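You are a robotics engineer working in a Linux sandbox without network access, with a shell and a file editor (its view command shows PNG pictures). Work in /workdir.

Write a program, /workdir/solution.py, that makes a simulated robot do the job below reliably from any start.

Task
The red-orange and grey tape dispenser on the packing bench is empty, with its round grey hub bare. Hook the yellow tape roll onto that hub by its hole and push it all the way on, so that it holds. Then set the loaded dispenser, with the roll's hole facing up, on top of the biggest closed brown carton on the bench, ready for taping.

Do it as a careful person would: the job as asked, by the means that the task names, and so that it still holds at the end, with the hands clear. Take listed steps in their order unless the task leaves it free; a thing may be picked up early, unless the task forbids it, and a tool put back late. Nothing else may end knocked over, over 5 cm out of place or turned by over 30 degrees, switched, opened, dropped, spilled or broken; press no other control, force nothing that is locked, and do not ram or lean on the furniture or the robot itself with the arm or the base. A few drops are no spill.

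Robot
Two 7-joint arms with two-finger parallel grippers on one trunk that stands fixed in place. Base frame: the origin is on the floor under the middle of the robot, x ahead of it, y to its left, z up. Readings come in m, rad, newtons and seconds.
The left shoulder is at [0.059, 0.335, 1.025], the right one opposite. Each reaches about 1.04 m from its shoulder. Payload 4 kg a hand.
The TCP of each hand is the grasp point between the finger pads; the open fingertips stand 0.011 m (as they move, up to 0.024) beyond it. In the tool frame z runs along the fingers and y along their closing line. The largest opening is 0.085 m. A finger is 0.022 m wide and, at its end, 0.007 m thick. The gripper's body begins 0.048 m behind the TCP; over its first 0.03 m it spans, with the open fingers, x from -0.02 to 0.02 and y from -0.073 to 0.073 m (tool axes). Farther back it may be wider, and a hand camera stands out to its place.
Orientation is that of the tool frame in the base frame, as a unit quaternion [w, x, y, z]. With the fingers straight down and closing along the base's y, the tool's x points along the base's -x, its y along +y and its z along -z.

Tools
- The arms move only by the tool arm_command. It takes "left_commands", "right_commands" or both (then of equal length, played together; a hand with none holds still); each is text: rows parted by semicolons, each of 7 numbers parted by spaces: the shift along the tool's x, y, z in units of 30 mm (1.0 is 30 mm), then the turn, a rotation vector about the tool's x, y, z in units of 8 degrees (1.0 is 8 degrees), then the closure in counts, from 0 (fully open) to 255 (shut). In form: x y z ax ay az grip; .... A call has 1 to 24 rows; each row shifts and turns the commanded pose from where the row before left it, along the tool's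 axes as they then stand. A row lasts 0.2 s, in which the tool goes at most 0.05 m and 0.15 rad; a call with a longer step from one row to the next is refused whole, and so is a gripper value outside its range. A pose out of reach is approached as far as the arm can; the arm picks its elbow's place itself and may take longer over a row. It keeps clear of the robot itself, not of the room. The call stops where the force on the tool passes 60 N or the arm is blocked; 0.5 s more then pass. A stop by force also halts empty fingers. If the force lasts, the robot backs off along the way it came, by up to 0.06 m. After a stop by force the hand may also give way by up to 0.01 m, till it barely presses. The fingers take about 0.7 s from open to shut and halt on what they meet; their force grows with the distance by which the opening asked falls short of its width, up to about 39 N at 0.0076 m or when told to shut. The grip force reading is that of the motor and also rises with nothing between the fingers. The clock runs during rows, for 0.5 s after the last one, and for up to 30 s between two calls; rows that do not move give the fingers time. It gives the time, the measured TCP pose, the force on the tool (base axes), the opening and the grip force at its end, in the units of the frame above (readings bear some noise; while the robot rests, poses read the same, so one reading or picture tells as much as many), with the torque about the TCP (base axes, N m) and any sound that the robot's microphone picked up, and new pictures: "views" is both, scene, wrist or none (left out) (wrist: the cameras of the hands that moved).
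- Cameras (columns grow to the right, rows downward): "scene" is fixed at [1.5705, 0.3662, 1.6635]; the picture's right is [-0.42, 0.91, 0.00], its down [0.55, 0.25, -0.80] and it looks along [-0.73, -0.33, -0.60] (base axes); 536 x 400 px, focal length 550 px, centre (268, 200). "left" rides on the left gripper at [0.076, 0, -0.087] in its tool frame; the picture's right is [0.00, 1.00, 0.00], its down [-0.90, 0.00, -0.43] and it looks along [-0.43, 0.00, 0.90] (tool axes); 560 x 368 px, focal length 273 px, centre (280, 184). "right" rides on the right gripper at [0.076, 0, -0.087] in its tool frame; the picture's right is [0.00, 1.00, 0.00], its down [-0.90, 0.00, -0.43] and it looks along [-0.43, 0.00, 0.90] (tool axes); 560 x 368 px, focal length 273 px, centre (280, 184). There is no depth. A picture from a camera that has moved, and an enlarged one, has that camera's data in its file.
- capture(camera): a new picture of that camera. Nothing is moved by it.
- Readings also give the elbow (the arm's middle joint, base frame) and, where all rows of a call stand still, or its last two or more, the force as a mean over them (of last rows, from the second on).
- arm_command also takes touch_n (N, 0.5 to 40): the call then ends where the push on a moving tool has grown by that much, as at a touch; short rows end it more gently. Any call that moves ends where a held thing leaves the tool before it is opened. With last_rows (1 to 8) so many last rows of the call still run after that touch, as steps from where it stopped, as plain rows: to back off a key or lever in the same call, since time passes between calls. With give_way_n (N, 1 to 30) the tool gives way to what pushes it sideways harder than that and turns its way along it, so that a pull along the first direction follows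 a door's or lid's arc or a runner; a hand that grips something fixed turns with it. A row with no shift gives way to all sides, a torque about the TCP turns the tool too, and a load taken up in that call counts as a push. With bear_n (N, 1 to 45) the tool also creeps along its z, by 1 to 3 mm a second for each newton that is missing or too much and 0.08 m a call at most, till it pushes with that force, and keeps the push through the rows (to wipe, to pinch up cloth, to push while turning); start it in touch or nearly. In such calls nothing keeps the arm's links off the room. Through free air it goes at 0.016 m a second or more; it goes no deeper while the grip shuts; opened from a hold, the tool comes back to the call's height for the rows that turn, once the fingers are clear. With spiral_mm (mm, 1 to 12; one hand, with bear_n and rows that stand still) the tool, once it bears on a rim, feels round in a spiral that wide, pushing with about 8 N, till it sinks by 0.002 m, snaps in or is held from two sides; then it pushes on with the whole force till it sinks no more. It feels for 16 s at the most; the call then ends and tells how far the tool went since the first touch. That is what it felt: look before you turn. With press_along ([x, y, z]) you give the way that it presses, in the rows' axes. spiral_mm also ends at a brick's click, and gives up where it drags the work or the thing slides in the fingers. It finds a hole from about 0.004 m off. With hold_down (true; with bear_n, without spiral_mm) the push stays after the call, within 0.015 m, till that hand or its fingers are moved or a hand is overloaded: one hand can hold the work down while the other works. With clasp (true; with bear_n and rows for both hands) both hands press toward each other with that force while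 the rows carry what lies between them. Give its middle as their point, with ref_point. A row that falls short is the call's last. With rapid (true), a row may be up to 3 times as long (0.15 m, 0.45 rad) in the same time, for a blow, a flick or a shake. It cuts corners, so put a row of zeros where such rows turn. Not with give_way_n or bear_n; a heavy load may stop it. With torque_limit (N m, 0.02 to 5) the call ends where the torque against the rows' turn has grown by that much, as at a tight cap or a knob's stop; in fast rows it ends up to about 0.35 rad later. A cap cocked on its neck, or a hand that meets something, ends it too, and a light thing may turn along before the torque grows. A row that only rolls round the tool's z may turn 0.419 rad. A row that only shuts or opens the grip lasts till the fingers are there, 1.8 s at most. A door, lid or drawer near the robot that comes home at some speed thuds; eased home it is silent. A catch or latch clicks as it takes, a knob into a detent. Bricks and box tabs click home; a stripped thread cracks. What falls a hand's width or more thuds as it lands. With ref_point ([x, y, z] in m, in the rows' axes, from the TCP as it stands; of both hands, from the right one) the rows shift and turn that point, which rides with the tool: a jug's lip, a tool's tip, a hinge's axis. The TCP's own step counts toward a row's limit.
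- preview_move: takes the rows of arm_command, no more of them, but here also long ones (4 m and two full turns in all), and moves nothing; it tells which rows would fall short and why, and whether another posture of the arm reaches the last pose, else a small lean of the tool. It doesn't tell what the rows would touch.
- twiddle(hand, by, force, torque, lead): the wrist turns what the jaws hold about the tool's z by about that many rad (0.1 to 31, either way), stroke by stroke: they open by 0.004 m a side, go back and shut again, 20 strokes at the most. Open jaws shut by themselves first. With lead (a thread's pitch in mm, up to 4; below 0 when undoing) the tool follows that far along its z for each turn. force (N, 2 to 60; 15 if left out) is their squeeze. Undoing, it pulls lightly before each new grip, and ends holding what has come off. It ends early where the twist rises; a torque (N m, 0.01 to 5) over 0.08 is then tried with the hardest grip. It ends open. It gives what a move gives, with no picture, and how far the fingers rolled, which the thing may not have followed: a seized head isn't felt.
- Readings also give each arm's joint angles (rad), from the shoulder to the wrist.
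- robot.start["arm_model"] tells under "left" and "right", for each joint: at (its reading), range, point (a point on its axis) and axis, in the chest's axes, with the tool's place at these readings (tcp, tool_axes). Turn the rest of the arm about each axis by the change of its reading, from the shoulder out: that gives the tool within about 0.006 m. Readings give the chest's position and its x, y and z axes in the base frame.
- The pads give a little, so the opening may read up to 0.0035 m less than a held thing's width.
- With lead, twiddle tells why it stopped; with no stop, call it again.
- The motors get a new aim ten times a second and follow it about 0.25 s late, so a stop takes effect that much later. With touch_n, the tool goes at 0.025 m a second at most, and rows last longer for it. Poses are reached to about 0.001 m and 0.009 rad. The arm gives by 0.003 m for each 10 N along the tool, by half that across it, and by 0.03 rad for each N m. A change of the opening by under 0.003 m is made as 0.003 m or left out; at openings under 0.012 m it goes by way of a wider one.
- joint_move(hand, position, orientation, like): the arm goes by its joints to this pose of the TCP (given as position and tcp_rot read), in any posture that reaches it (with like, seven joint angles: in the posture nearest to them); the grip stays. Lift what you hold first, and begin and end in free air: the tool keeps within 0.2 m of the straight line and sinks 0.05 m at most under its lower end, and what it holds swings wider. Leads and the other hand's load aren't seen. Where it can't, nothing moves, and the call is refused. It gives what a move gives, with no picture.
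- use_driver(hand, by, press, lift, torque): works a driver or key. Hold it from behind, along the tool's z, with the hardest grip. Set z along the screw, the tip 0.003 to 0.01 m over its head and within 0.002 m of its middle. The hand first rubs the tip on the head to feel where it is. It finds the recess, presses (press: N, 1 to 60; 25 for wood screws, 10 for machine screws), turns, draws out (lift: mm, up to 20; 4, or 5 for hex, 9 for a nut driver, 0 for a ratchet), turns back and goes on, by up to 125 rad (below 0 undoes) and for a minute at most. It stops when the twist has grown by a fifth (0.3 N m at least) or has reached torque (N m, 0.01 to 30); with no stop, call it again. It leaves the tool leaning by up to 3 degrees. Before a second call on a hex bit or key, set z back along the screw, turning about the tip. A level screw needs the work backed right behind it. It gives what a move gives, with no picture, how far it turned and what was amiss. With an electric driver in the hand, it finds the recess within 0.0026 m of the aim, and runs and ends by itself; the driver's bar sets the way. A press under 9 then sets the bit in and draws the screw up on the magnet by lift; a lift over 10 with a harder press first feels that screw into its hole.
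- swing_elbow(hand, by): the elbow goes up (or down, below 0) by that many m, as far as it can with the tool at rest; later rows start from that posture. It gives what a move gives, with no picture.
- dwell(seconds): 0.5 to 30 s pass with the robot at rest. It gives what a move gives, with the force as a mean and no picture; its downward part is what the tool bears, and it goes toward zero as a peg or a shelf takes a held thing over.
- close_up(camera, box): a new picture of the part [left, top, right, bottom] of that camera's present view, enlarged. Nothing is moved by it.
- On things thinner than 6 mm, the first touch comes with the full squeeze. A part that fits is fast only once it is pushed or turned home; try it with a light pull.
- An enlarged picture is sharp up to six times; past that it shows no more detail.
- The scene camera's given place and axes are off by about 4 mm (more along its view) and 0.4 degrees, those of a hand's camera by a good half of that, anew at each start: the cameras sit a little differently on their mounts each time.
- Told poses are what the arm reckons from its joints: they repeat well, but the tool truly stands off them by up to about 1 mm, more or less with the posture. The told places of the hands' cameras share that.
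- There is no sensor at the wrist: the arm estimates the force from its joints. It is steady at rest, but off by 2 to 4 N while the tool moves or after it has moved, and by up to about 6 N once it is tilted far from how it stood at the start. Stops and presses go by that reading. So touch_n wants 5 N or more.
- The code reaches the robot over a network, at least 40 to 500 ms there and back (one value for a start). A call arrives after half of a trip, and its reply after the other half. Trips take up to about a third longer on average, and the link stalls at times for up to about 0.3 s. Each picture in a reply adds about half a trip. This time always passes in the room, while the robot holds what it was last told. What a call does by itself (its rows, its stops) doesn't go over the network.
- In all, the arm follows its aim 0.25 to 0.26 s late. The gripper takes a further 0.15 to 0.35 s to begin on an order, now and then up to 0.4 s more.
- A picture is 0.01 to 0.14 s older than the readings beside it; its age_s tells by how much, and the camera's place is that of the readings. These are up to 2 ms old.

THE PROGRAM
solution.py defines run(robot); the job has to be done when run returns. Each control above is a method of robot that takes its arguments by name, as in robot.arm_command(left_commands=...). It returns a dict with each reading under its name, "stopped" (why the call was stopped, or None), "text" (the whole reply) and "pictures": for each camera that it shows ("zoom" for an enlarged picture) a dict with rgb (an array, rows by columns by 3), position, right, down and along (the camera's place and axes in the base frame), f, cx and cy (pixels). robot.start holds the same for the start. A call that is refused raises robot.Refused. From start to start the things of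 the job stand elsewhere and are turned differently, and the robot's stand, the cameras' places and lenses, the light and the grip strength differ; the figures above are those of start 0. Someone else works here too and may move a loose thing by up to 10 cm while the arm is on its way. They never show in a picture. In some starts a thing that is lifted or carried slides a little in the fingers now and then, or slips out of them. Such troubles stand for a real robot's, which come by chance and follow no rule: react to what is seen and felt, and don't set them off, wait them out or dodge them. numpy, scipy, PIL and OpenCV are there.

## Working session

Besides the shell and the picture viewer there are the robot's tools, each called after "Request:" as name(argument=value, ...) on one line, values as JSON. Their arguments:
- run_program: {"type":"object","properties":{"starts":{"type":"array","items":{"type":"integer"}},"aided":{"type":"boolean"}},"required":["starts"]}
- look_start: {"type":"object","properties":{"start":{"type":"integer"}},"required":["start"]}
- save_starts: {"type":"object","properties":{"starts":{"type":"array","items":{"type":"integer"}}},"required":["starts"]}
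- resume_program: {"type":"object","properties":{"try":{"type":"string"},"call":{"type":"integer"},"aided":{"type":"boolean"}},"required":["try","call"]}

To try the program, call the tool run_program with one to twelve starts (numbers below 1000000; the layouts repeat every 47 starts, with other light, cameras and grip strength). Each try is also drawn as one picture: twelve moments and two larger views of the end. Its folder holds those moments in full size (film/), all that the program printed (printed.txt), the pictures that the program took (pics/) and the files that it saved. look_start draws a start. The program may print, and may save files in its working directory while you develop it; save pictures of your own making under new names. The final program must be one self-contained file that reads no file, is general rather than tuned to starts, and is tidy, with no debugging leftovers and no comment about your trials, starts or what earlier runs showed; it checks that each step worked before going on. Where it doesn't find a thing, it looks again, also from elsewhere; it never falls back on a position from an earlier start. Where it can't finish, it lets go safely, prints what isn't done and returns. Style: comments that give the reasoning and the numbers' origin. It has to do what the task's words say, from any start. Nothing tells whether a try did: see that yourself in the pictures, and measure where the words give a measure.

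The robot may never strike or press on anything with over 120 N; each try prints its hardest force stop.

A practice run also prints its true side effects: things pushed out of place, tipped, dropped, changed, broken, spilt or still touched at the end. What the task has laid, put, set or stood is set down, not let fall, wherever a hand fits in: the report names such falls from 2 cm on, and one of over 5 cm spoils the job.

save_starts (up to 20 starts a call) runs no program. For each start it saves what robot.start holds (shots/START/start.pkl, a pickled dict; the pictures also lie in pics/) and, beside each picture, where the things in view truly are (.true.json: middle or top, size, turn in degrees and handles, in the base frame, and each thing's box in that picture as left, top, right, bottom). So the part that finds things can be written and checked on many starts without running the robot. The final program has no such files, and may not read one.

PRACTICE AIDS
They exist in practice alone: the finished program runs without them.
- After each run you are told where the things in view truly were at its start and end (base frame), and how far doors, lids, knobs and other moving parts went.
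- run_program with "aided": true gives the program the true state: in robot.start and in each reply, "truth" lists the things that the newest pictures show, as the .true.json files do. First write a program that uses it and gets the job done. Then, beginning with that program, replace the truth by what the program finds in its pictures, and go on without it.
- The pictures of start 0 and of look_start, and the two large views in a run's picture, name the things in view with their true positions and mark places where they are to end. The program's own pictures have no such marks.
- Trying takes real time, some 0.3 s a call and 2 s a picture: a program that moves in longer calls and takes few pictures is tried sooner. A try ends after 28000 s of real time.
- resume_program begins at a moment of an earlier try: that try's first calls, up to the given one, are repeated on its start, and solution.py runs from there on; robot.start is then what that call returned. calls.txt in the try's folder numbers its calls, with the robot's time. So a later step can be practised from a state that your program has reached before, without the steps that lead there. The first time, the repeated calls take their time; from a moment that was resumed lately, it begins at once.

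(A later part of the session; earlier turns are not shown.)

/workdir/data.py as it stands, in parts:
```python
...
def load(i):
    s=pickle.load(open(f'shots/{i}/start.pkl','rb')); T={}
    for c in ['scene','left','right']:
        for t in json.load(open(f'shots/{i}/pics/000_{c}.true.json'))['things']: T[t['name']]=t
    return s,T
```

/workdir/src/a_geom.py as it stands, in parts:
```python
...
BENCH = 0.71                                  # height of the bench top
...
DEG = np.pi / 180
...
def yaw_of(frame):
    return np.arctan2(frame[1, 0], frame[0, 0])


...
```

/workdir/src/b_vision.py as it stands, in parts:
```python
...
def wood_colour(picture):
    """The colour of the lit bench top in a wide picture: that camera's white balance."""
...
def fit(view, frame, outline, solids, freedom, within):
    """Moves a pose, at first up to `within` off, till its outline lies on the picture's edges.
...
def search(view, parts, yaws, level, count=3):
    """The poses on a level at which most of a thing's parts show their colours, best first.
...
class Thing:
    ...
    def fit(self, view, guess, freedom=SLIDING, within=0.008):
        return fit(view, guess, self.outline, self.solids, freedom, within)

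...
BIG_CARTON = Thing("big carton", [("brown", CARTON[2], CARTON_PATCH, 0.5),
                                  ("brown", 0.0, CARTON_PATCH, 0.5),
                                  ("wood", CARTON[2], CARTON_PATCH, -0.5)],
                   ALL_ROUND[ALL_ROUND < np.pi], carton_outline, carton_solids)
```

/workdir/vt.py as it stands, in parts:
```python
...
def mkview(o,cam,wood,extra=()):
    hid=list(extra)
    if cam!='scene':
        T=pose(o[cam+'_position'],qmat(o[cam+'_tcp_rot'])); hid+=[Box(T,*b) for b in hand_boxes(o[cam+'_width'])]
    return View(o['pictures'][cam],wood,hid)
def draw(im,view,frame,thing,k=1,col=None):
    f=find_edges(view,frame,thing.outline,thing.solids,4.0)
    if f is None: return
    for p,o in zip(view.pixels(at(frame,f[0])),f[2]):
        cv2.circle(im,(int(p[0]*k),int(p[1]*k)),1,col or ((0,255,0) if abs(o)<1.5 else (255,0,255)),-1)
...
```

```bash
cd /workdir; cat src/b_vision.py; cat vt.py; cat t1.py; cat data.py
```

```text
# ---- Pictures ------------------------------------------------------------------------------
# The part of the bench that the arms can work on, searched in cells of 4 mm.
CELL = 0.004
GRID = np.stack(np.meshgrid(np.arange(0.44, 1.20, CELL), np.arange(-0.56, 0.70, CELL),
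                            indexing="ij"), -1)


def project(picture, points):
    """Column and row of points in a picture; far outside it for points behind the camera."""
    offset = np.asarray(points) - picture["position"]
    depth = np.maximum(offset @ picture["along"], 1e-3)
    across = np.stack([offset @ picture["right"], offset @ picture["down"]], -1)
    return across * (picture["f"] / depth)[..., None] + [picture["cx"], picture["cy"]]


def sample(image, pixels):
    """Values at a two-dimensional array of pixel places; 0 outside the image."""
    pixels = np.clip(pixels - 0.5, -9, 9999).astype(np.float32)   # pixel 0 spans 0 to 1
    return cv2.remap(image, pixels, None, cv2.INTER_LINEAR, borderValue=0)


def on_plane(z):
    return np.dstack([GRID, np.full(GRID.shape[:2], z)])


def wood_colour(picture):
    """The colour of the lit bench top in a wide picture: that camera's white balance."""
    rgb = sample(picture["rgb"], project(picture, on_plane(BENCH))).reshape(-1, 3).astype(float)
    red, green, blue = rgb.T
    rgb = rgb[(blue > 0.3 * red) & (blue < 0.7 * red) & (green > 0.7 * red)]
    if len(rgb) < 500:
        return None
    return np.median(rgb[rgb[:, 0] >= np.percentile(rgb[:, 0], 40)], axis=0)


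class View:
    """A picture with maps (0 to 1) of the things' colours, and what hides a part of it."""

    def __init__(self, picture, wood, hidden_by=()):
        self.picture, self.hidden_by = picture, list(hidden_by)
        self.eye = np.asarray(picture["position"], float)
        self.rgb = cv2.GaussianBlur(picture["rgb"].astype(np.float32), (0, 0), 0.8)
        relative = (self.rgb + 3) / (wood + 3).astype(np.float32)
        total = relative.sum(axis=2)
        blue = relative[..., 2] / total
        # Wood, lit or shaded, has hue 0 +- 0.01; the carton 0.03, the red wall over 0.1 and the
        # tape -0.1. The term 0.29 takes out the wood's own change from pale to dark grain.
        hue = (relative[..., 0] - relative[..., 1]) / total + 0.29 * (blue - 1 / 3)
        lit = np.clip((total - 0.25) / 0.2, 0, 1)              # colour is noise in the dark

        def ramp(value, low, high):
            return np.clip((value - low) / (high - low), 0, 1)

        coloured = ramp(blue, 0.48, 0.42)
        self.maps = {"yellow": ramp(hue, -0.025, -0.075) * lit * coloured,
                     "red": ramp(hue, 0.07, 0.17),
                     "brown": ramp(hue, 0.008, 0.022) * ramp(hue, 0.15, 0.10) * coloured,
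                     "grey": ramp(blue, 0.42, 0.52),
                     "light": np.log(total)}
        self.maps["wood"] = ramp(np.abs(hue), 0.025, 0.015) * ramp(blue, 0.45, 0.41) * lit

    def pixels(self, points):
        return project(self.picture, points)

    def sees(self, points, solids=()):
        """Which points lie in the picture with nothing on the line of sight."""
        rows, columns = self.rgb.shape[:2]
        pixels = self.pixels(points)
        seen = np.all((pixels > 3) & (pixels < [columns - 3, rows - 3]), axis=-1)
        sight = self.eye - points
        steps = np.arange(0.002, 0.2, 0.003)                   # finer than the thinnest wall
        line = points[:, None] + unit(sight)[:, None] * steps[:, None]
        before_camera = steps < np.linalg.norm(sight, axis=1)[:, None]
        for solid in list(solids) + self.hidden_by:
            seen &= ~np.any((solid.distance(line) == 0) & before_camera, axis=1)
        return seen

    def from_above(self, colour, z):
        """A colour map as it lies on the level plane at height z."""
        return sample(self.maps[colour], self.pixels(on_plane(z)))


# ---- Outlines ------------------------------------------------------------------------------
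# An outline is a list of (colour, points, tangents, inward) in the thing's frame, as seen from an
# eye in that frame: the colour's map rises across the edge in the inward direction.
def ring_edge(colour, radius, z, inward, count, keep=None):
    points = circle(radius, z, count)
    radial = unit(points * [1, 1, 0])
    chosen = np.ones(count, bool) if keep is None else keep(points, radial)
    return colour, points[chosen], np.cross(UP, radial)[chosen], -inward * radial[chosen]


def box_edges(colour, low, high, eye, spacing):
    """The silhouette of a box: the edges between a face that is seen and one that is not."""
    corners, edges = np.array([low, high], float), []
    facing = [(eye < corners[0]), (eye > corners[1])]
    for along in range(3):
        a, b = (along + 1) % 3, (along + 2) % 3
        for i, j in np.ndindex(2, 2):
            if facing[i][a] != facing[j][b]:
                length = corners[1, along] - corners[0, along]
                count = max(int(length / spacing), 1)
                points = np.zeros((count, 3))
                points[:, along] = corners[0, along] + (np.arange(count) + 0.5) * length / count
                points[:, a], points[:, b] = corners[i, a], corners[j, b]
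                edges.append((colour, points, np.tile(np.eye(3)[along], (count, 1)),
                              unit(corners.mean(axis=0) - points)))
    return edges


def roll_outline(eye, foot=0.0):
    top = foot + ROLL_HEIGHT

    def side_seen(points, radial):
        return np.sum((eye - points) * radial, axis=1) > 0

    edges = [ring_edge("yellow", ROLL_OUTER, top, 1, 72, lambda *a: ~side_seen(*a)),
             ring_edge("yellow", ROLL_OUTER, foot + 0.001, 1, 72, side_seen),
             ring_edge("yellow", ROLL_CORE, top, -1, 60),
             ring_edge("light", ROLL_HOLE, top, -1, 60)]
    return edges


def held_roll_outline(eye):
    """Adds the hole's lower rim, which fixes the tilt and is what has to meet the hub."""
    return roll_outline(eye) + [ring_edge("any", ROLL_HOLE, 0.0, 1, 72)]


def bare_outline(eye):
    return box_edges("red", *WALL, eye, 0.004) + [ring_edge("light", HUB_INNER, HUB_TOP, -1, 48),
                                                  ring_edge("any", HUB_OUTER, HUB_TOP, 1, 48)]


def loaded_outline(eye):
    return box_edges("red", *WALL, eye, 0.004) + roll_outline(eye, SEAT)[:3]


def carton_outline(eye):
    return box_edges("brown", CARTON * [-0.5, -0.5, 0], CARTON * [0.5, 0.5, 1], eye, 0.006)


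# ---- Fitting an outline to a picture -------------------------------------------------------
SLIDING, LEVEL, FREE = [0, 1, 5], [0, 1, 2, 5], [0, 1, 2, 3, 4, 5]   # of x, y, z and three turns


def nudged(frame, step):
    """A pose after a small shift and a small turn about its own origin, both in base axes."""
    return pose(frame[:3, 3] + step[:3], turn(step[3:]) @ frame[:3, :3])


def find_edges(view, frame, outline, solids, window):
    """For each visible outline point: the point, its normal and how far off the edge lies (px)."""
    edges = [e for e in outline(at(np.linalg.inv(frame), view.eye)) if len(e[1])]
    colours = np.concatenate([[e[0]] * len(e[1]) for e in edges])
    points, tangents, inward = (np.vstack([e[k] for e in edges]) for k in (1, 2, 3))
    seen = view.sees(at(frame, points), solids(frame))
    colours, points, tangents, inward = colours[seen], points[seen], tangents[seen], inward[seen]
    if len(points) < 12:
        return None
    pixels = view.pixels(at(frame, points))
    along = unit(view.pixels(at(frame, points + 1e-3 * tangents)) - pixels)
    normals = along[:, ::-1] * [1, -1]
    toward = view.pixels(at(frame, points + 1e-3 * inward)) - pixels
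    normals *= np.sign(np.sum(toward * normals, axis=1))[:, None]

    # The picture's gradient says where an edge lies; the step in colour, whether it is ours.
    offsets = np.arange(-window - 2, window + 2.01, 0.5)
    line = pixels[:, None] + offsets[:, None] * normals[:, None]
    rgb = sample(view.rgb, line)
    strength = np.linalg.norm(rgb[:, 5:-3] - rgb[:, 3:-5], axis=2)
    for colour in set(colours) - {"any"}:
        rows = colours == colour
        value = sample(view.maps[colour], line[rows])
        step = (value[:, 8:] - value[:, :-8]) / (0.2 if colour == "light" else 0.5)
        strength[rows] *= np.clip(step, 0, 1) ** 2
    offsets = offsets[4:-4]
    best = np.argmax(np.sqrt(strength) * (1 - 0.5 * (offsets / window) ** 2), axis=1)
    rows, best = np.arange(len(best)), np.clip(best, 1, len(offsets) - 2)
    near = strength[rows[:, None], best[:, None] + [-1, 0, 1]]
    curve = np.minimum(near[:, 0] - 2 * near[:, 1] + near[:, 2], -1e-6)
    off = offsets[best] + np.clip(0.25 * (near[:, 0] - near[:, 2]) / curve, -0.5, 0.5)
    return points, normals, np.where(near[:, 1] > 2.5, off, np.nan)   # 2.5 levels: over the grain


def fit(view, frame, outline, solids, freedom, within):
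    """Moves a pose, at first up to `within` off, till its outline lies on the picture's edges.

    Returns the pose and the share of the visible outline that lies on an edge.
    """
    scale = view.picture["f"] / np.linalg.norm(at(frame, UP * 0.05) - view.eye)   # px per metre
    first = max(within * scale, 4.0)
    size = np.array([1, 1, 1, 15, 15, 15])[freedom] * 1e-3     # steps that move the rim by 1 mm
    for window in np.geomspace(first, 3.0, 7):
        found = find_edges(view, frame, outline, solids, window)
        if found is None:
            return frame, 0.0
        points, normals, off = found
        use = np.isfinite(off)
        pixels = view.pixels(at(frame, points[use]))
        slopes = np.stack([np.sum((view.pixels(at(nudged(frame, np.eye(6)[k] * s), points[use]))
                                   - pixels) * normals[use], axis=1)
                           for k, s in zip(freedom, size)], axis=1)
        step = np.zeros(len(freedom))
        for spread in np.geomspace(window, max(window / 5, 0.7), 6):
            weight = (1 + ((off[use] - slopes @ step) / spread) ** 2) ** -2   # ignores stray edges
            weighted = slopes.T * weight
            step = np.linalg.solve(weighted @ slopes + 0.05 * np.eye(len(step)), weighted @ off[use])
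        change = np.zeros(6)
        change[freedom] = step * size
        frame = nudged(frame, change)
    found = find_edges(view, frame, outline, solids, 4.0)
    if found is None:
        return frame, 0.0
    return frame, float(np.mean(np.abs(np.nan_to_num(found[2], nan=9)) < max(1.5, 0.0012 * scale)))


# ---- Searching a picture -------------------------------------------------------------------
def patch(low, high):
    """Points that fill a level rectangle."""
    axes = [np.arange(a + CELL / 2, b, CELL) for a, b in zip(low, high)]
    return np.stack(np.meshgrid(*axes), -1).reshape(-1, 2)


def annulus(inner, outer):
    points = patch((-outer, -outer), (outer, outer))
    radius = np.linalg.norm(points, axis=1)
    return points[(radius >= inner) & (radius <= outer)]


def search(view, parts, yaws, level, count=3):
    """The poses on a level at which most of a thing's parts show their colours, best first.

    A part is (colour, height, points in the thing's frame, weight).
    """
    reach = int(max(np.linalg.norm(part[2], axis=1).max() for part in parts) / CELL) + 2
    maps = [view.from_above(colour, level + height) for colour, height, _, _ in parts]
    scores = np.zeros((len(yaws),) + GRID.shape[:2], np.float32)
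    for score, yaw in zip(scores, yaws):
        for image, (_, _, points, weight) in zip(maps, parts):
            cells = np.rint(points @ turn(UP * yaw)[:2, :2].T / CELL).astype(int) + reach
            kernel = np.zeros((2 * reach + 1,) * 2, np.float32)
            np.add.at(kernel, tuple(cells.T), weight / len(points))
            score += cv2.filter2D(image, -1, kernel, borderType=cv2.BORDER_CONSTANT)
    best, poses = scores.max(axis=0), []
    while len(poses) < count and best.max() > 0.45:
        cell = np.unravel_index(best.argmax(), best.shape)
        poses.append(flat_pose(*GRID[cell], level, yaws[scores[:, cell[0], cell[1]].argmax()]))
        best[np.linalg.norm(GRID - GRID[cell], axis=2) < 0.06] = 0
    return poses


class Thing:
    """What is needed to find a thing: its colours for the search, its outline for the fit."""

    def __init__(self, name, parts, yaws, outline, solids):
        self.name, self.parts, self.yaws = name, parts, yaws
        self.outline, self.solids = outline, solids

    def fit(self, view, guess, freedom=SLIDING, within=0.008):
        return fit(view, guess, self.outline, self.solids, freedom, within)

    def find(self, view, level=BENCH):
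        fits = [self.fit(view, guess, within=0.015)
                for guess in search(view, self.parts, self.yaws, level)]
        return max(fits, key=lambda found: found[1], default=(None, 0.0))


WALL_PATCH = patch(WALL[0][:2], WALL[1][:2])
TAPE_PATCH = annulus(ROLL_CORE + 0.002, ROLL_OUTER - 0.002)
CARTON_PATCH = patch(-CARTON[:2] / 2, CARTON[:2] / 2)
ALL_ROUND = np.arange(0, 360, 8) * DEG
ROLL = Thing("roll", [("yellow", ROLL_HEIGHT, TAPE_PATCH, 1.0),
                      ("yellow", ROLL_HEIGHT, annulus(0, ROLL_HOLE), -1.0)],
             [0.0], roll_outline, roll_solids)
HELD_ROLL = Thing("roll", ROLL.parts, ROLL.yaws, held_roll_outline, roll_solids)
BARE = Thing("dispenser", [("red", 0.068, WALL_PATCH, 0.45), ("red", 0.04, WALL_PATCH, 0.15),
                           ("grey", HUB_TOP, annulus(0, HUB_OUTER), 0.4),
                           ("grey", 0.068, patch((0.062, 0.025), (0.082, 0.06)), 0.1),
                           ("wood", 0.068, WALL_PATCH, -0.4),
                           ("grey", 0.068, WALL_PATCH, -0.4)],
             ALL_ROUND, bare_outline, bare_solids)
LOADED = Thing("loaded dispenser", [("red", 0.068, WALL_PATCH, 0.4),
                                    ("yellow", SEAT + ROLL_HEIGHT, TAPE_PATCH, 0.5),
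                                    ("grey", HUB_TOP, annulus(0, HUB_OUTER), 0.2),
                                    ("yellow", HUB_TOP, annulus(0, HUB_OUTER), -0.5)],
               ALL_ROUND, loaded_outline, loaded_solids)
BIG_CARTON = Thing("big carton", [("brown", CARTON[2], CARTON_PATCH, 0.5),
                                  ("brown", 0.0, CARTON_PATCH, 0.5),
                                  ("wood", CARTON[2], CARTON_PATCH, -0.5)],
                   ALL_ROUND[ALL_ROUND < np.pi], carton_outline, carton_solids)


import pickle,time,sys,json
exec(open('src/a_geom.py').read()+open('src/b_vision.py').read())
from data import load
def qmat(q): return Rotation.from_quat([q[1],q[2],q[3],q[0]]).as_matrix()
def mkview(o,cam,wood,extra=()):
    hid=list(extra)
    if cam!='scene':
        T=pose(o[cam+'_position'],qmat(o[cam+'_tcp_rot'])); hid+=[Box(T,*b) for b in hand_boxes(o[cam+'_width'])]
    return View(o['pictures'][cam],wood,hid)
def draw(im,view,frame,thing,k=1,col=None):
    f=find_edges(view,frame,thing.outline,thing.solids,4.0)
    if f is None: return
    for p,o in zip(view.pixels(at(frame,f[0])),f[2]):
        cv2.circle(im,(int(p[0]*k),int(p[1]*k)),1,col or ((0,255,0) if abs(o)<1.5 else (255,0,255)),-1)
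def wrap(a,m=360): return (a+m/2)%m-m/2
exec(open('vt.py').read())
cam=sys.argv[1]
for i in range(50):
    s,T=load(i); w=wood_colour(s['pictures'][cam]); t0=time.time(); v=mkview(s,cam,w); out=f'{i:2d}'
    for th,n,m in [(ROLL,'wide tape roll',0),(BARE,'dispenser hub',360),(BIG_CARTON,'big carton',180)]:
        F,q=th.find(v)
        if F is None: out+=' |        none       '; continue
        e=(F[:2,3]-T[n]['centre'][:2])*1000 if n in T else F[:2,3]*1000
        y=wrap(yaw_of(F)/DEG-T['tape dispenser' if m==360 else n]['yaw'],m) if m else 0
        out+=f' | {e[0]:4.0f} {e[1]:4.0f} {y:4.0f} q{q:.2f}'
    F,q=LOADED.find(v)
    print(out,f'| {q:.2f} {time.time()-t0:.1f}s')
import pickle,json,numpy as np
def load(i):
    s=pickle.load(open(f'shots/{i}/start.pkl','rb')); T={}
    for c in ['scene','left','right']:
        for t in json.load(open(f'shots/{i}/pics/000_{c}.true.json'))['things']: T[t['name']]=t
    return s,T
```

```bash
cd /workdir; cat lib0.py; cat e4.py; cat e3.py | head -120
```

```text
import numpy as np, cv2, pickle, time
from scipy.spatial.transform import Rotation as Rot
def unit(v):
    v=np.asarray(v,float); return v/np.linalg.norm(v)
def qmat(q): return Rot.from_quat([q[1],q[2],q[3],q[0]]).as_matrix()
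def mquat(R):
    x,y,z,w=Rot.from_matrix(R).as_quat(); return [float(w),float(x),float(y),float(z)]
def Rz(a): return Rot.from_rotvec([0,0,a]).as_matrix()
def Ry(a): return Rot.from_rotvec([0,a,0]).as_matrix()
DOWN=np.diag([-1.,1,-1])
def tool(heading,lean):
    return Rz(heading)@Ry(-lean)@DOWN
class Bot:
    def __init__(s,robot):
        s.r=robot; s.last=dict(robot.start); s.cmd={}; s.grip={'left':0,'right':0}; s.n=0
    def pose(s,h): return np.array(s.last[h+'_position']),qmat(s.last[h+'_tcp_rot'])
    def rows(s,h,way,step=0.04,turn=0.12):
        p,R=s.cmd.get(h) or s.pose(h); out=[]; s.cmd[h]=way[-1]
        for (p1,R1) in way:
            rv=Rot.from_matrix(R.T@R1).as_rotvec()
            n=max(1,int(np.ceil(max(np.linalg.norm(p1-p)/step,np.linalg.norm(rv)/turn))))
            for k in range(n):
                Rk=R@Rot.from_rotvec(rv*k/n).as_matrix()
                out.append(list(Rk.T@(p1-p)/n/0.03)+list(rv/n/np.radians(8))+[s.grip[h]])
            p,R=p1,R1
        return out
    def send(s,h,rows,**kw):
        for k in range(0,len(rows),24):
            txt='; '.join(' '.join(f'{v:.4f}' for v in r[:6])+f' {int(r[6])}' for r in rows[k:k+24])
            o=s.r.arm_command(**{h+'_commands':txt},**kw); s.last.update(o)
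            for l in o['text'].split('\n'):
                if not l.startswith(('clock','left_','right_','chest','left joints','right joints')): print('    !',l)
            if o['stopped'] or 'bear_n' in kw: s.cmd[h]=None
            if o['stopped']: break
        return o
    def move(s,h,p,R=None,step=0.04,turn=0.12,**kw):
        if R is None: R=s.pose(h)[1]
        o=s.send(h,s.rows(h,[(np.array(p,float),R)],step,turn),**kw)
        q,Q=s.pose(h)
        print(h,'move',np.round(p,4),'err',np.round((q-p)*1000,1),'rot',round(Rot.from_matrix(Q.T@R).magnitude(),3),o['stopped'],'F',o.get(h+'_force'),'q',o.get(h+'_joint angles'))
        return o
    def jaws(s,h,g,n=1):
        s.grip[h]=g; o=s.send(h,[[0]*6+[g]]*n); print('jaws',g,o[h+'_width'],o[h+'_grip_force'],o['clock']); return o
    def save(s,pic,name):
        pickle.dump(pic,open(f'{name}.pkl','wb'))
def project(c,P):
    d=np.asarray(P,float)-c['position']; z=d@c['along']
    return np.stack([c['cx']+c['f']*(d@c['right'])/z,c['cy']+c['f']*(d@c['down'])/z],-1)
def ray(c,uv):
    uv=np.asarray(uv,float)
    return np.asarray(c['along'])+((uv[...,0:1]-c['cx'])*np.asarray(c['right'])+(uv[...,1:2]-c['cy'])*np.asarray(c['down']))/c['f']
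def hit(c,uv,z):
    r=ray(c,uv); return c['position']+r*((z-c['position'][2])/r[...,2:3])
CAM=np.array([0.076,0,-0.087]); LOOK=unit([-0.43,0,0.903])
def view_pose(target,dist,heading,lean):
    R=tool(heading,lean); return np.asarray(target)-R@(CAM+dist*LOOK),R
def tool2(heading,lean): return tool(heading,lean)@Rz(np.pi)
SH={'left':np.array([0.059,0.335,1.025]),'right':np.array([0.059,-0.335,1.025])}
def head(h,p): return np.arctan2(p[1]-SH[h][1],p[0]-SH[h][0])
def rollhand(b,h):
    b.send(h,[[0,0,0,0,0,-180/8/8,0]]*8); print(b.last[h+'_joint angles'],b.last[h+'_tcp_rot'])
def snap(b,h,name,P=None,half=110):
    o=b.r.capture(camera=h); c=o['pictures'][h]; b.save(c,name)
    if P is not None:
        u,v=project(c,P); H,W=c['rgb'].shape[:2]
        z=b.r.close_up(camera=h,box=[int(max(0,u-half)),int(max(0,v-half*.7)),int(min(W,u+half)),int(min(H,v+half*.7))]); b.save(z['pictures']['zoom'],name+'z')
    tr(o)
    return o
def lat(hd): return np.array([-np.sin(hd),np.cos(hd),0])
UP=np.array([0,0,1.])

def tr(o):
    T={t['name']:t for t in o.get('truth',[])}
    print('   T',[(n[:9],T[n]['centre'],T[n].get('yaw',T[n].get('now')),T[n].get('tilt')) for n in ['wide tape roll','dispenser hub','tape dispenser'] if n in T])
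    return T
def jm(b,h,p,R,like):
    o=b.r.joint_move(hand=h,position=[float(v) for v in p],orientation=mquat(R),like=like); b.last.update(o); b.cmd[h]=None
    print('jm',h,o['clock'],o[h+'_position'],o[h+'_joint angles'],o[h+'_elbow'],o['stopped'])
def run(robot):
    b=Bot(robot); b.grip['right']=255
    o=robot.dwell(seconds=0.5); b.last.update(o); print(o['right_width'])
    if o['right_width']<0.03: return
    hd=np.radians(7)
    p=np.array([0.7,-0.25,1.15])
    for a in [50,100,140,175]:
        o=b.move('right',p+UP*(0.15 if a>100 else 0)-np.array([0.1,0,0])*(a>120),tool2(hd,np.radians(a)),turn=0.08); snap(b,'right','a')
        if o['stopped']: return
    robot.dwell(seconds=2); snap(b,'right','a'); snap(b,'scene','a')
def run(robot):
    b=Bot(robot)
    T=tr(robot.capture(camera='left'))
    hub=np.array(T['dispenser hub']['centre']); hub[2]=0.776
    ln=np.radians(35); hd=head('left',hub); R=tool2(hd,ln)
    b.move('left',np.r_[hub[:2]-0.003*R[:2,2],0.80],R)
    b.move('left',np.r_[hub[:2]-0.003*R[:2,2],0.77],R,step=0.005,touch_n=5)
    for f in [5,10,20,30,45]:
        o=b.send('left',[[0]*7]*8,bear_n=f,press_along=list(R.T@-UP)); print(f,o['clock'],o['left_position'],o['left_force'])
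        tr(robot.capture(camera='left'))
    b.move('left',hub+UP*0.1,R)
    b.move('left',[0.62,0.35,1.0],tool2(0,ln))
    ln=np.radians(50); hd=head('right',hub); R=tool2(hd,ln)
    g=hub+lat(hd)*0.044+UP*(-0.019+0.023*np.cos(ln)+0.011*np.sin(ln))-0.004*unit(np.r_[R[:2,2],0])
    b.grip['right']=105
    b.move('right',g+UP*0.16,R); snap(b,'right','a',hub)
    b.move('right',g+UP*0.05,R); snap(b,'right','b')
    b.move('right',g,R,step=0.01,touch_n=8); snap(b,'right','c')
    b.jaws('right',255); snap(b,'right','d'); snap(b,'scene','sd',hub,50)
    b.move('right',g+UP*0.03,R,step=0.01); snap(b,'right','e')
    b.move('right',g+UP*0.16,R,step=0.02); snap(b,'right','f'); snap(b,'scene','sf',hub+UP*0.15,50)
    c=np.array([0.838,-0.158,0.776+0.13]); hd2=head('right',c); Q=Rz(hd2-hd)
    g2=c+Q@(g-hub)
    b.move('right',g2+UP*0.03,Q@R,step=0.02); snap(b,'right','g')
    b.move('right',g2-UP*0.02,Q@R,step=0.005,touch_n=8); snap(b,'right','h')
    b.jaws('right',105)
    b.move('right',g2+UP*0.08,Q@R,step=0.02); snap(b,'right','i')
```

```bash
cd /workdir; cat e1.py | head -60; cat e2.py | head -70; ls runs/006_start0 runs/006_start0/* | head -100; cat shots/0/pics/000_scene.true.json | head -c 3000
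```

```text
def run(robot):
    b=Bot(robot)
    print(robot.start.get('truth'))
    D=np.array([0.648,0.053,0.76])
    k=0
    for h,hd,ln,dist in [('left',-0.3,-0.44,0.26),('left',-1.2,0.3,0.27),('left',-0.3,0.4,0.27),('left',-2.2,0.1,0.27)]:
        p,R=view_pose(D,dist,hd,ln)
        o=b.move(h,p,R,views='wrist')
        if k==0: print(o['text']); print(o.keys())
        c=o['pictures'][h]; b.save(c,f'w{k}')
        u,v=project(c,D)
        o=robot.close_up(camera=h,box=[int(u-110),int(v-100),int(u+110),int(v+100)])
        if k==0: print(o['text']); print(o.keys()); print({a:(x.shape if a=='rgb' else x) for a,x in o['pictures']['zoom'].items()},u,v)
        b.save(o['pictures']['zoom'],f'z{k}'); k+=1
    b.move('left',[0.45,0.3,1.05],DOWN)
    for h,hd,ln,dist in [('right',0.5,0.3,0.27),('right',1.5,0.3,0.27)]:
        p,R=view_pose(D,dist,hd,ln)
        o=b.move(h,p,R,views='wrist')
        c=o['pictures'][h]; b.save(c,f'w{k}')
        u,v=project(c,D)
        o=robot.close_up(camera=h,box=[int(u-110),int(v-100),int(u+110),int(v+100)])
        b.save(o['pictures']['zoom'],f'z{k}'); k+=1
    b.move('right',[0.45,-0.3,1.05],DOWN)
    for g in [0,50,100,150,200,230,255,0]: b.jaws('right',g)
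    o=robot.capture(camera='scene'); print(o['text'])
    c=o['pictures']['scene']; u,v=project(c,D)
    o=robot.close_up(camera='scene',box=[int(u-45),int(v-45),int(u+45),int(v+45)])
    b.save(o['pictures']['zoom'],'zs')
    print({a:(x.shape if a=='rgb' else x) for a,x in o['pictures']['zoom'].items()},u,v)
    print(robot.preview_move(right_commands='-20 0 0 0 0 0 0')['text'])
    print(robot.preview_move(right_commands='-2 0 0 0 0 0 0'))
def run(robot):
    b=Bot(robot)
    T={t['name']:t for t in robot.start['truth']}
    roll=np.array(T['wide tape roll']['centre']); roll[2]=0.77
    hub=np.array(T['dispenser hub']['centre']); hub[2]=0.776
    ln=np.radians(35)
    jm(b,'left',[0.62,0.3,1.05],tool2(0,ln),[0,0.4,0,1.6,0,0.5,0])
    jm(b,'right',[0.62,-0.33,1.05],tool2(0,ln),[0,0.4,0,1.6,0,0.5,0])
    hd=head('left',roll); R=tool2(hd,ln)
    g=roll+lat(hd)*0.048-UP*0.008
    b.grip['left']=100
    b.move('left',g+UP*0.06,R)
    b.move('left',g,R,step=0.015,touch_n=10)
    b.jaws('left',255)
    o=b.move('left',g+UP*0.10,R,step=0.02); snap(b,'left','r3')
    hd=head('left',hub); R=tool2(hd,ln)
    g=hub+lat(hd)*0.048+UP*(0.06-0.008)
    b.move('left',g+UP*0.03,R); T=tr(snap(b,'left','r5'))
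    g[:2]+=(hub-T['wide tape roll']['centre'])[:2]
    b.move('left',g+UP*0.008,R); snap(b,'left','r6')
    for d in np.arange(0,0.04,0.003):
        o=b.move('left',g-UP*d,R,step=0.003,touch_n=15)
        if o['stopped'] or o['left_force'][2]>15: print(o['text']); break
    snap(b,'left','r7'); snap(b,'scene','s7',hub,50)
    b.jaws('left',130); snap(b,'left','r8')
    p,_=b.pose('left'); b.move('left',p+UP*0.05,R)
    b.grip['left']=0
    b.move('left',hub+UP*0.085,R); T=tr(snap(b,'left','r9'))
    top=T['wide tape roll']['centre'][2]+0.03
    for z in np.arange(top+0.02,0.765,-0.003):
        o=b.move('left',np.r_[hub[:2]-0.003*R[:2,2],z],R,step=0.003)
        if o['stopped'] or o['left_force'][2]>48: print(o['text']); break
    snap(b,'left','r10'); snap(b,'scene','s10',hub,50)
    b.move('left',hub+UP*0.085,R); snap(b,'left','r11',hub,130)
runs/006_start0/calls.txt
runs/006_start0/film.png
runs/006_start0/printed.txt
runs/006_start0/r10.pkl
runs/006_start0/r11.pkl
runs/006_start0/r11z.pkl
runs/006_start0/r3.pkl
runs/006_start0/r5.pkl
runs/006_start0/r6.pkl
runs/006_start0/r7.pkl
runs/006_start0/r8.pkl
runs/006_start0/r9.pkl
runs/006_start0/s10.pkl
runs/006_start0/s10z.pkl
runs/006_start0/s7.pkl
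runs/006_start0/s7z.pkl
runs/006_start0/solution.py

runs/006_start0:
calls.txt
film
film.png
pics
printed.txt
r10.pkl
r11.pkl
r11z.pkl
r3.pkl
r5.pkl
r6.pkl
r7.pkl
r8.pkl
r9.pkl
s10.pkl
s10z.pkl
s7.pkl
s7z.pkl
solution.py

runs/006_start0/film:
00_0s.png
01_9s.png
02_17s.png
03_22s.png
04_28s.png
05_34s.png
06_42s.png
07_47s.png
08_52s.png
09_58s.png
10_60s.png
11_62s.png

runs/006_start0/pics:
000_left.json
000_left.png
000_right.json
000_right.png
000_scene.json
000_scene.png
010_left.json
010_left.png
013_left.json
013_left.png
015_left.json
015_left.png
031_left.json
031_left.png
032_scene.json
032_scene.png
033_zoom.json
033_zoom.png
035_left.json
035_left.png
039_left.json
039_left.png
049_left.json
049_left.png
050_scene.json
050_scene.png
051_zoom.json
051_zoom.png
053_left.json
053_left.png
054_zoom.json
054_zoom.png
{"time_s": 0.0, "things": [{"name": "dispenser hub", "centre": [0.86, 0.073, 0.743], "moves": "turns", "axis": [0.0, 0.0, 1.0], "pivot": [0.86, 0.073, 0.71], "now": -0.0, "shut_open": [0.0, 360.0], "box": [262, 307, 296, 354]}, {"name": "tape dispenser", "centre": [0.852, 0.053, 0.749], "size": [0.151, 0.104, 0.079], "yaw": -169.0, "tilt": 0, "foot_top_z": [0.71, 0.789], "box": [241, 285, 296, 357]}, {"name": "big carton", "centre": [0.838, -0.158, 0.775], "size": [0.23, 0.16, 0.13], "yaw": -161.0, "tilt": 0, "foot_top_z": [0.71, 0.84], "box": [135, 225, 232, 341]}, {"name": "wide tape roll", "centre": [0.72, 0.23, 0.74], "size": [0.117, 0.117, 0.06], "yaw": -90.0, "tilt": 0, "foot_top_z": [0.71, 0.77], "box": [341, 280, 398, 339]}]}
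```

View /workdir/start0/pics/000_scene.png

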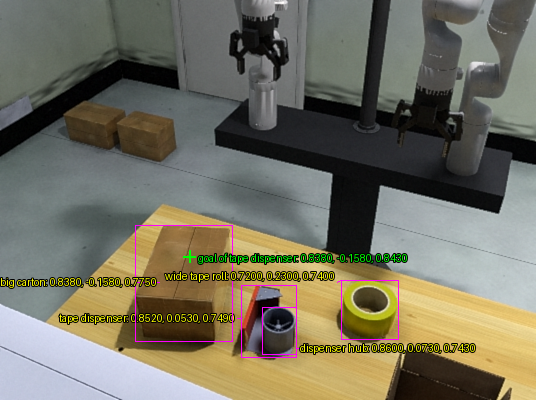

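View /workdir/start0/pics/000_left.png

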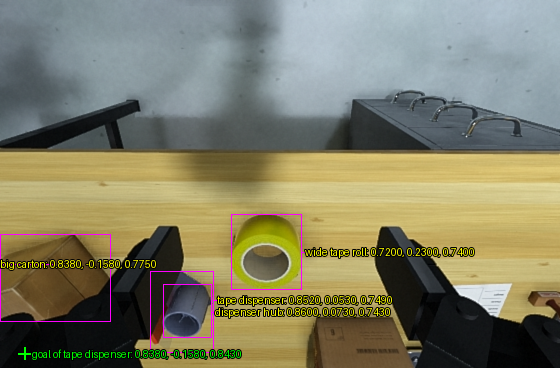

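```bash
cd /workdir; cat sheet.py; R=runs/006_start0/pics; python3 sheet.py v/a.png 3 $R/010_left.png $R/013_left.png $R/015_left.png $R/031_left.png $R/035_left.png $R/039_left.png $R/049_left.png $R/053_left.png runs/007_start0/pics/$(ls runs/007_start0/pics | grep right.png | sed -n 3p); cat runs/006_start0/printed.txt | cut -c1-220 | head -30
python3 - <<'E'
from data import *
import numpy as np
s,T=load(0)
print(s.keys())
print(np.array([load(i)[0]['chest position'] for i in range(47)]).std(0))
for h in ['left','right']:
    P=np.array([load(i)[0][h+'_position'] for i in range(47)]); print(P.min(0),P.max(0))
N={}
for i in range(47):
    for n,t in load(i)[1].items(): N.setdefault(n,[]).append(t)
for n in N: print(n,len(N[n]),N[n][0])
E
```

```text
import sys,cv2,numpy as np
out=sys.argv[1]; cols=int(sys.argv[2]); ims=[cv2.imread(f) for f in sys.argv[3:]]
H=max(i.shape[0] for i in ims); W=max(i.shape[1] for i in ims)
o=[]
for f,i in zip(sys.argv[3:],ims):
    c=np.zeros((H,W,3),np.uint8); c[:i.shape[0],:i.shape[1]]=i
    cv2.putText(c,f[-34:],(3,14),0,0.45,(255,0,255),1); o.append(c)
while len(o)%cols: o.append(o[0]*0)
cv2.imwrite(out,np.vstack([np.hstack(o[k:k+cols]) for k in range(0,len(o),cols)]))
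jm left 9.3 [0.6203, 0.2997, 1.0502] [0.072, 0.234, -0.003, 1.768, 0.087, 0.529, -0.134] [0.1571, 0.3277, 1.4339] None
jm right 17.4 [0.6197, -0.3297, 1.0498] [-0.091, 0.237, -0.106, 1.763, 0.051, 0.536, -0.038] [0.157, -0.3439, 1.4339] None
left move [0.7275 0.2774 0.822 ] err [-0.9  0.1 -0.6] rot 0.007 None F [-1.8, 0.6, -1.6] q [-0.021, 0.792, -0.11, 1.681, 0.101, 0.07, 0.026]
left move [0.7275 0.2774 0.762 ] err [0.1 0.3 0. ] rot 0.004 None F [-0.6, 0.5, -0.5] q [-0.012, 0.909, -0.091, 1.696, 0.103, -0.073, 0.028]
jaws 255 0.0253 38.4 24.3
left move [0.7275 0.2774 0.862 ] err [-0.9  0.7 -0.6] rot 0.004 None F [1.2, 0.1, -4.6] q [-0.037, 0.721, -0.129, 1.669, 0.099, 0.147, 0.028]
   T [('wide tape', [0.722, 0.232, 0.84], -88.0, 1), ('dispenser', [0.86, 0.073, 0.743], -0.0, None), ('tape disp', [0.852, 0.053, 0.749], -169.0, 0)]
left move [0.8749 0.1186 0.858 ] err [-0.3 -1.6  0.2] rot 0.007 None F [0.3, -1.2, -2.7] q [0.173, 1.089, -0.176, 0.848, 0.157, 0.604, 0.014]
   T [('wide tape', [0.863, 0.073, 0.836], -97.0, 1), ('dispenser', [0.86, 0.073, 0.743], -0.0, None), ('tape disp', [0.852, 0.053, 0.749], -169.0, 0)]
   T [('wide tape', [0.863, 0.073, 0.836], -97.0, 1), ('dispenser', [0.86, 0.073, 0.743], -0.0, None), ('tape disp', [0.852, 0.053, 0.749], -169.0, 0)]
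left move [0.8719 0.1186 0.836 ] err [0.6 1.  0.4] rot 0.004 None F [0.4, 0.7, -3.6] q [0.176, 1.107, -0.162, 0.881, 0.161, 0.553, -0.002]
   T [('wide tape', [0.861, 0.075, 0.813], -97.0, 0), ('dispenser', [0.86, 0.073, 0.743], -0.0, None), ('tape disp', [0.852, 0.053, 0.749], -169.0, 0)]
left move [0.8719 0.1186 0.828 ] err [-0.2 -0.2 -0.9] rot 0.003 None F [0.6, 0.5, -3.7] q [0.18, 1.117, -0.159, 0.892, 0.161, 0.532, -0.005]
left move [0.8719 0.1186 0.825 ] err [ 0.2 -0.6  1.1] rot 0.01 None F [-0.8, 0.2, -2.5] q [0.168, 1.122, -0.178, 0.887, 0.157, 0.534, 0.016]
left move [0.8719 0.1186 0.822 ] err [-0.3  1.1 -0.7] rot 0.007 None F [-0.2, 0.6, -2.7] q [0.176, 1.121, -0.161, 0.906, 0.162, 0.51, 0.0]
left move [0.8719 0.1186 0.819 ] err [ 0.5  0.2 -0.1] rot 0.003 None F [-1.3, -0.7, -3.5] q [0.176, 1.129, -0.162, 0.888, 0.161, 0.524, 0.0]
left move [0.8719 0.1186 0.816 ] err [-0.4 -0.1  0.4] rot 0.005 None F [-0.6, -0.3, -3.1] q [0.18, 1.131, -0.157, 0.895, 0.162, 0.518, -0.003]
left move [0.8719 0.1186 0.813 ] err [-0.3 -0.1  0.3] rot 0.004 None F [-0.9, -0.1, -2.8] q [0.18, 1.136, -0.157, 0.894, 0.162, 0.515, -0.002]
left move [0.8719 0.1186 0.81  ] err [ 0.7 -0.7 -1. ] rot 0.004 None F [0.6, 0.4, -2.8] q [0.178, 1.141, -0.161, 0.901, 0.161, 0.497, 0.0]
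left move [0.8719 0.1186 0.807 ] err [0.3 0.3 0.4] rot 0.002 None F [-1.2, 0.0, -3.2] q [0.178, 1.141, -0.157, 0.902, 0.162, 0.494, -0.002]
left move [0.8719 0.1186 0.804 ] err [-0.4 -0.   0.2] rot 0.003 None F [0.5, -1.0, -3.7] q [0.178, 1.145, -0.155, 0.908, 0.162, 0.487, -0.002]
left move [0.8719 0.1186 0.801 ] err [-0.2  0.1  2.9] rot 0.003 None F [-1.0, -0.8, 0.4] q [0.176, 1.147, -0.159, 0.906, 0.162, 0.485, 0.002]
left move [0.8719 0.1186 0.798 ] err [ 1.7 -0.8  5.7] rot 0.002 None F [-3.2, -0.4, 6.4] q [0.182, 1.154, -0.155, 0.887, 0.161, 0.499, -0.003]
left move [0.8719 0.1186 0.795 ] err [ 1.5 -0.5  8.5] rot 0.007 None F [-3.5, -1.3, 12.0] q [0.176, 1.152, -0.159, 0.901, 0.161, 0.482, 0.002]
left move [0.8719 0.1186 0.792 ] err [ 2.2 -0.6 11.3] rot 0.016 None F [-4.4, 1.5, 22.8] q [0.169, 1.154, -0.169, 0.902, 0.161, 0.475, 0.016]
clock: 41.8
left_position: [0.8741, 0.118, 0.8033]
left_tcp_rot: [0.051, 0.939, -0.154, 0.302]
left_force: [-4.4, 1.5, 22.8]
left_moment: [0.02, 0.41, 0.08]
dict_keys(['stopped', 'text', 'clock', 'left_position', 'left_tcp_rot', 'left_force', 'left_moment', 'left_width', 'left_grip_force', 'left_joint angles', 'left_elbow', 'right_position', 'right_tcp_rot', 'right_force', 'right_moment', 'right_width', 'right_grip_force', 'right_joint angles', 'right_elbow', 'chest position', 'chest axes', 'pictures', 'arm_model'])
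[8.43047351e-05 1.05614244e-04 8.20736235e-05]
[0.3806 0.0953 1.0287] [0.5215 0.356  1.1328]
[ 0.3727 -0.304   1.0266] [ 0.5238 -0.0524  1.1267]
dispenser hub 47 {'name': 'dispenser hub', 'centre': [0.86, 0.073, 0.743], 'moves': 'turns', 'axis': [0.0, 0.0, 1.0], 'pivot': [0.86, 0.073, 0.71], 'now': -0.0, 'shut_open': [0.0, 360.0], 'box': [370, 287, 399, 326]}
tape dispenser 47 {'name': 'tape dispenser', 'centre': [0.852, 0.053, 0.749], 'size': [0.151, 0.104, 0.079], 'yaw': -169.0, 'tilt': 0, 'foot_top_z': [0.71, 0.789], 'box': [353, 263, 390, 337]}
big carton 47 {'name': 'big carton', 'centre': [0.838, -0.158, 0.775], 'size': [0.23, 0.16, 0.13], 'yaw': -161.0, 'tilt': 0, 'foot_top_z': [0.71, 0.84], 'box': [226, 237, 340, 368]}
wide tape roll 24 {'name': 'wide tape roll', 'centre': [0.72, 0.23, 0.74], 'size': [0.117, 0.117, 0.06], 'yaw': -90.0, 'tilt': 0, 'foot_top_z': [0.71, 0.77], 'box': [437, 220, 514, 283]}
```

View /workdir/v/a.png

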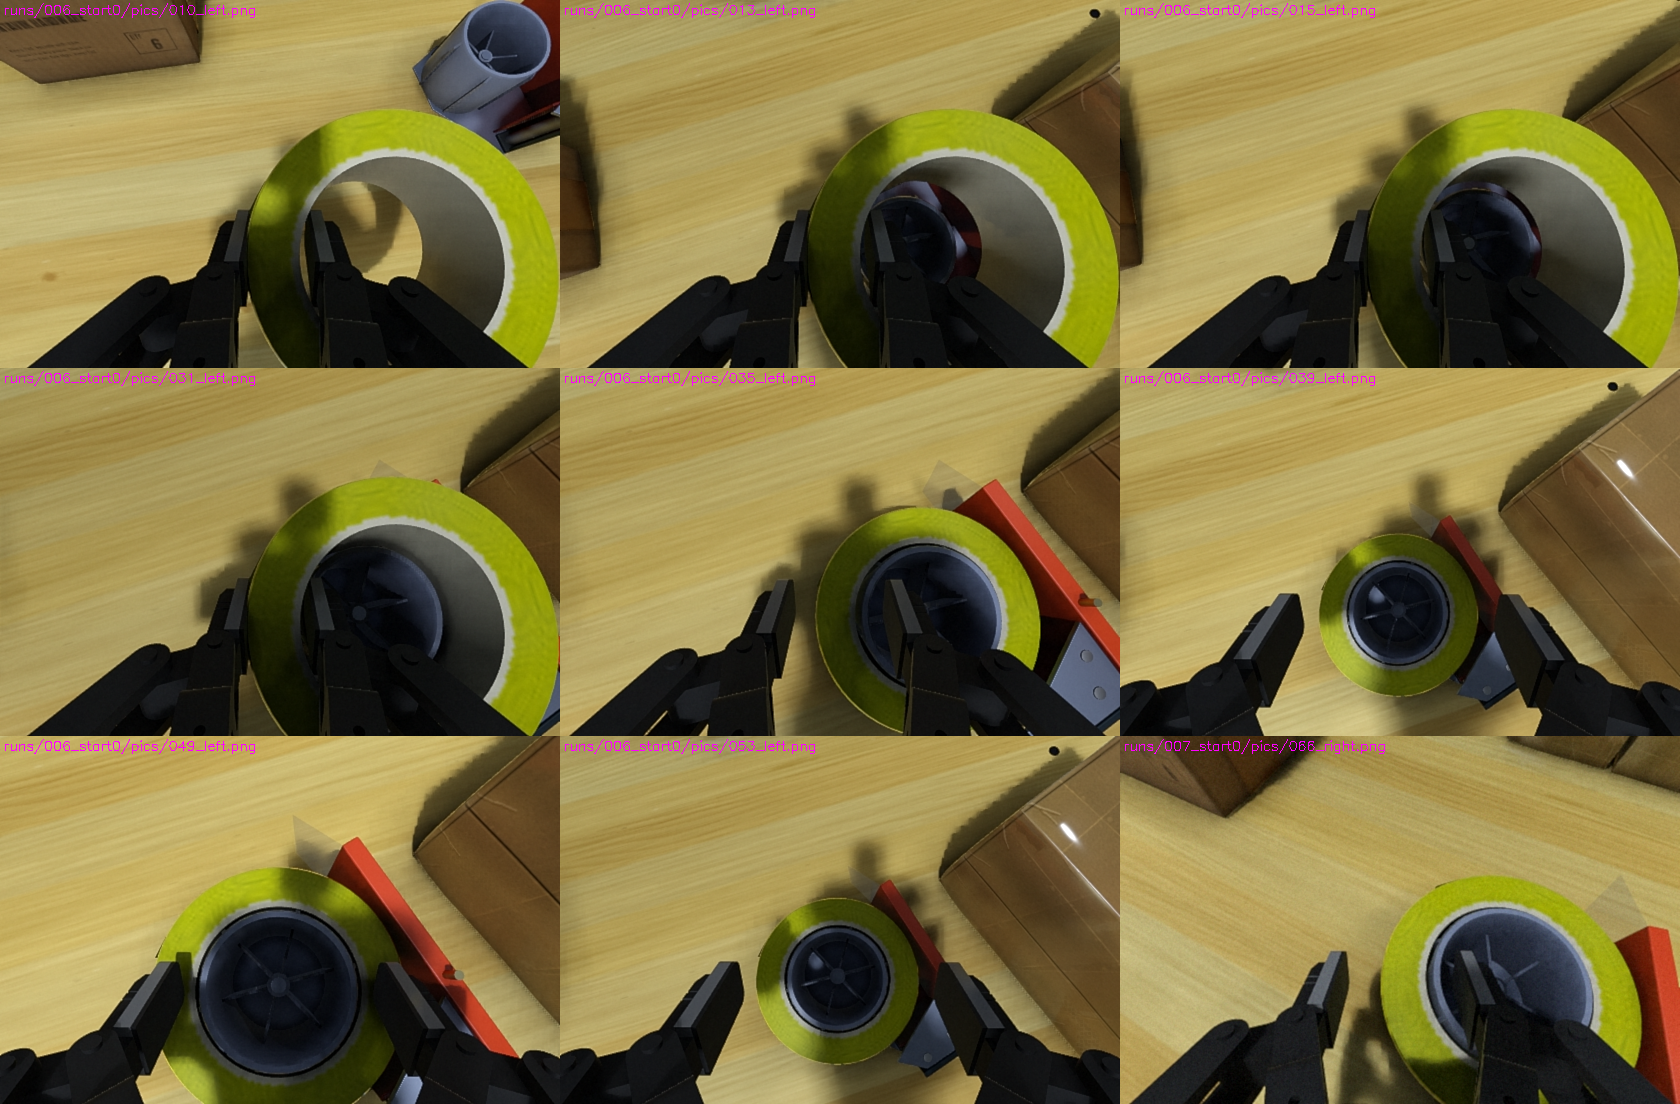

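```bash
cd /workdir; cat > t2.py <<'E'
exec(open('vt.py').read())
ims=[]
for i in [3,7,9,1]:
    s,T=load(i); v=mkview(s,'scene',wood_colour(s['pictures']['scene']))
    im=v.picture['rgb'].copy()
    for g in search(v,BIG_CARTON.parts,BIG_CARTON.yaws,BENCH):
        F,q=BIG_CARTON.fit(v,g,within=0.015); draw(im,v,F,BIG_CARTON); print(i,g[:2,3],yaw_of(g)/DEG,F[:2,3],q,T['big carton']['centre'],T['big carton']['yaw'])
    m=(np.dstack([v.maps['brown'],v.maps['wood'],v.maps['grey']])*255).astype(np.uint8)
    ims.append(np.vstack([cv2.resize(im,(480,360)),cv2.resize(m,(480,360))]))
cv2.imwrite('v/a.png',np.hstack(ims)[...,::-1])
s,_=load(0)
for j in s['arm_model']['left']['joints'] if 'joints' in s['arm_model']['left'] else [s['arm_model']['left']]: print(j)
E
python3 t2.py
```

```text
3 [ 0.748 -0.284] 48.0 [ 0.74823819 -0.28680009] 0.3176470588235294 [0.74, -0.286, 0.775] 47.0
3 [0.984 0.448] 104.0 [0.9861863  0.44483482] 0.32894736842105265 [0.74, -0.286, 0.775] 47.0
3 [ 0.688 -0.292] 15.999999999999996 [ 0.69402217 -0.29631096] 0.18823529411764706 [0.74, -0.286, 0.775] 47.0
7 [ 0.932 -0.136] 88.0 [ 0.92307291 -0.13329991] 0.4470588235294118 [0.921, -0.134, 0.775] -92.0
7 [ 0.98 -0.1 ] 8.0 [ 0.96409154 -0.10749587] 0.5405405405405406 [0.921, -0.134, 0.775] -92.0
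7 [ 0.988 -0.16 ] 8.0 [ 0.96152703 -0.1681936 ] 0.46846846846846846 [0.921, -0.134, 0.775] -92.0
9 [ 0.964 -0.176] 104.0 [ 0.95994113 -0.17419573] 0.8470588235294118 [0.96, -0.183, 0.775] -78.0
9 [ 1.012 -0.212] 112.0 [ 1.01540679 -0.22642165] 0.125 [0.96, -0.183, 0.775] -78.0
9 [ 0.956 -0.116] 128.0 [ 0.96954869 -0.12351869] 0.17058823529411765 [0.96, -0.183, 0.775] -78.0
1 [ 0.68  -0.176] 8.0 [ 0.67359264 -0.175501  ] 0.6647058823529411 [0.68, -0.18, 0.775] 8.0
1 [ 0.62  -0.184] 8.0 [ 0.65472853 -0.18077383] 0.29411764705882354 [0.68, -0.18, 0.775] 8.0
1 [ 0.74  -0.164] 8.0 [ 0.71129667 -0.16933909] 0.3 [0.68, -0.18, 0.775] 8.0
{'at': [-0.16284, 0.3461, -0.4845, 1.52385, 0.16424, 1.31179, 2.8023], 'range': [[-3.05433, 3.05433], [-2.19911, 2.19911], [-3.05433, 3.05433], [0.03491, 2.53073], [-3.05433, 3.05433], [-2.04204, 2.04204], [-3.05433, 3.05433]], 'point': [[0.06, 0.33, -0.1284], [0.0591, 0.3353, 0.0], [0.1285, 0.3532, 0.1979], [0.1971, 0.3587, 0.3968], [0.3853, 0.2856, 0.3445], [0.4818, 0.2514, 0.3174], [0.4818, 0.2512, 0.15]], 'axis': [[0.0, 0.0, -1.0], [-0.1621, 0.9868, 0.0], [0.3347, 0.055, 0.9407], [0.2889, 0.9442, -0.158], [0.9116, -0.3217, -0.2557], [0.3328, 0.943, 0.0001], [0.0005, 0.0, -1.0]], 'slides': [False, False, False, False, False, False, False], 'tcp': [0.4819, 0.2512, 0.0079], 'tool_axes': [[-1.0, 0.0, -0.0005], [0.0, 1.0, 0.0], [0.0005, 0.0, -1.0]]}
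```

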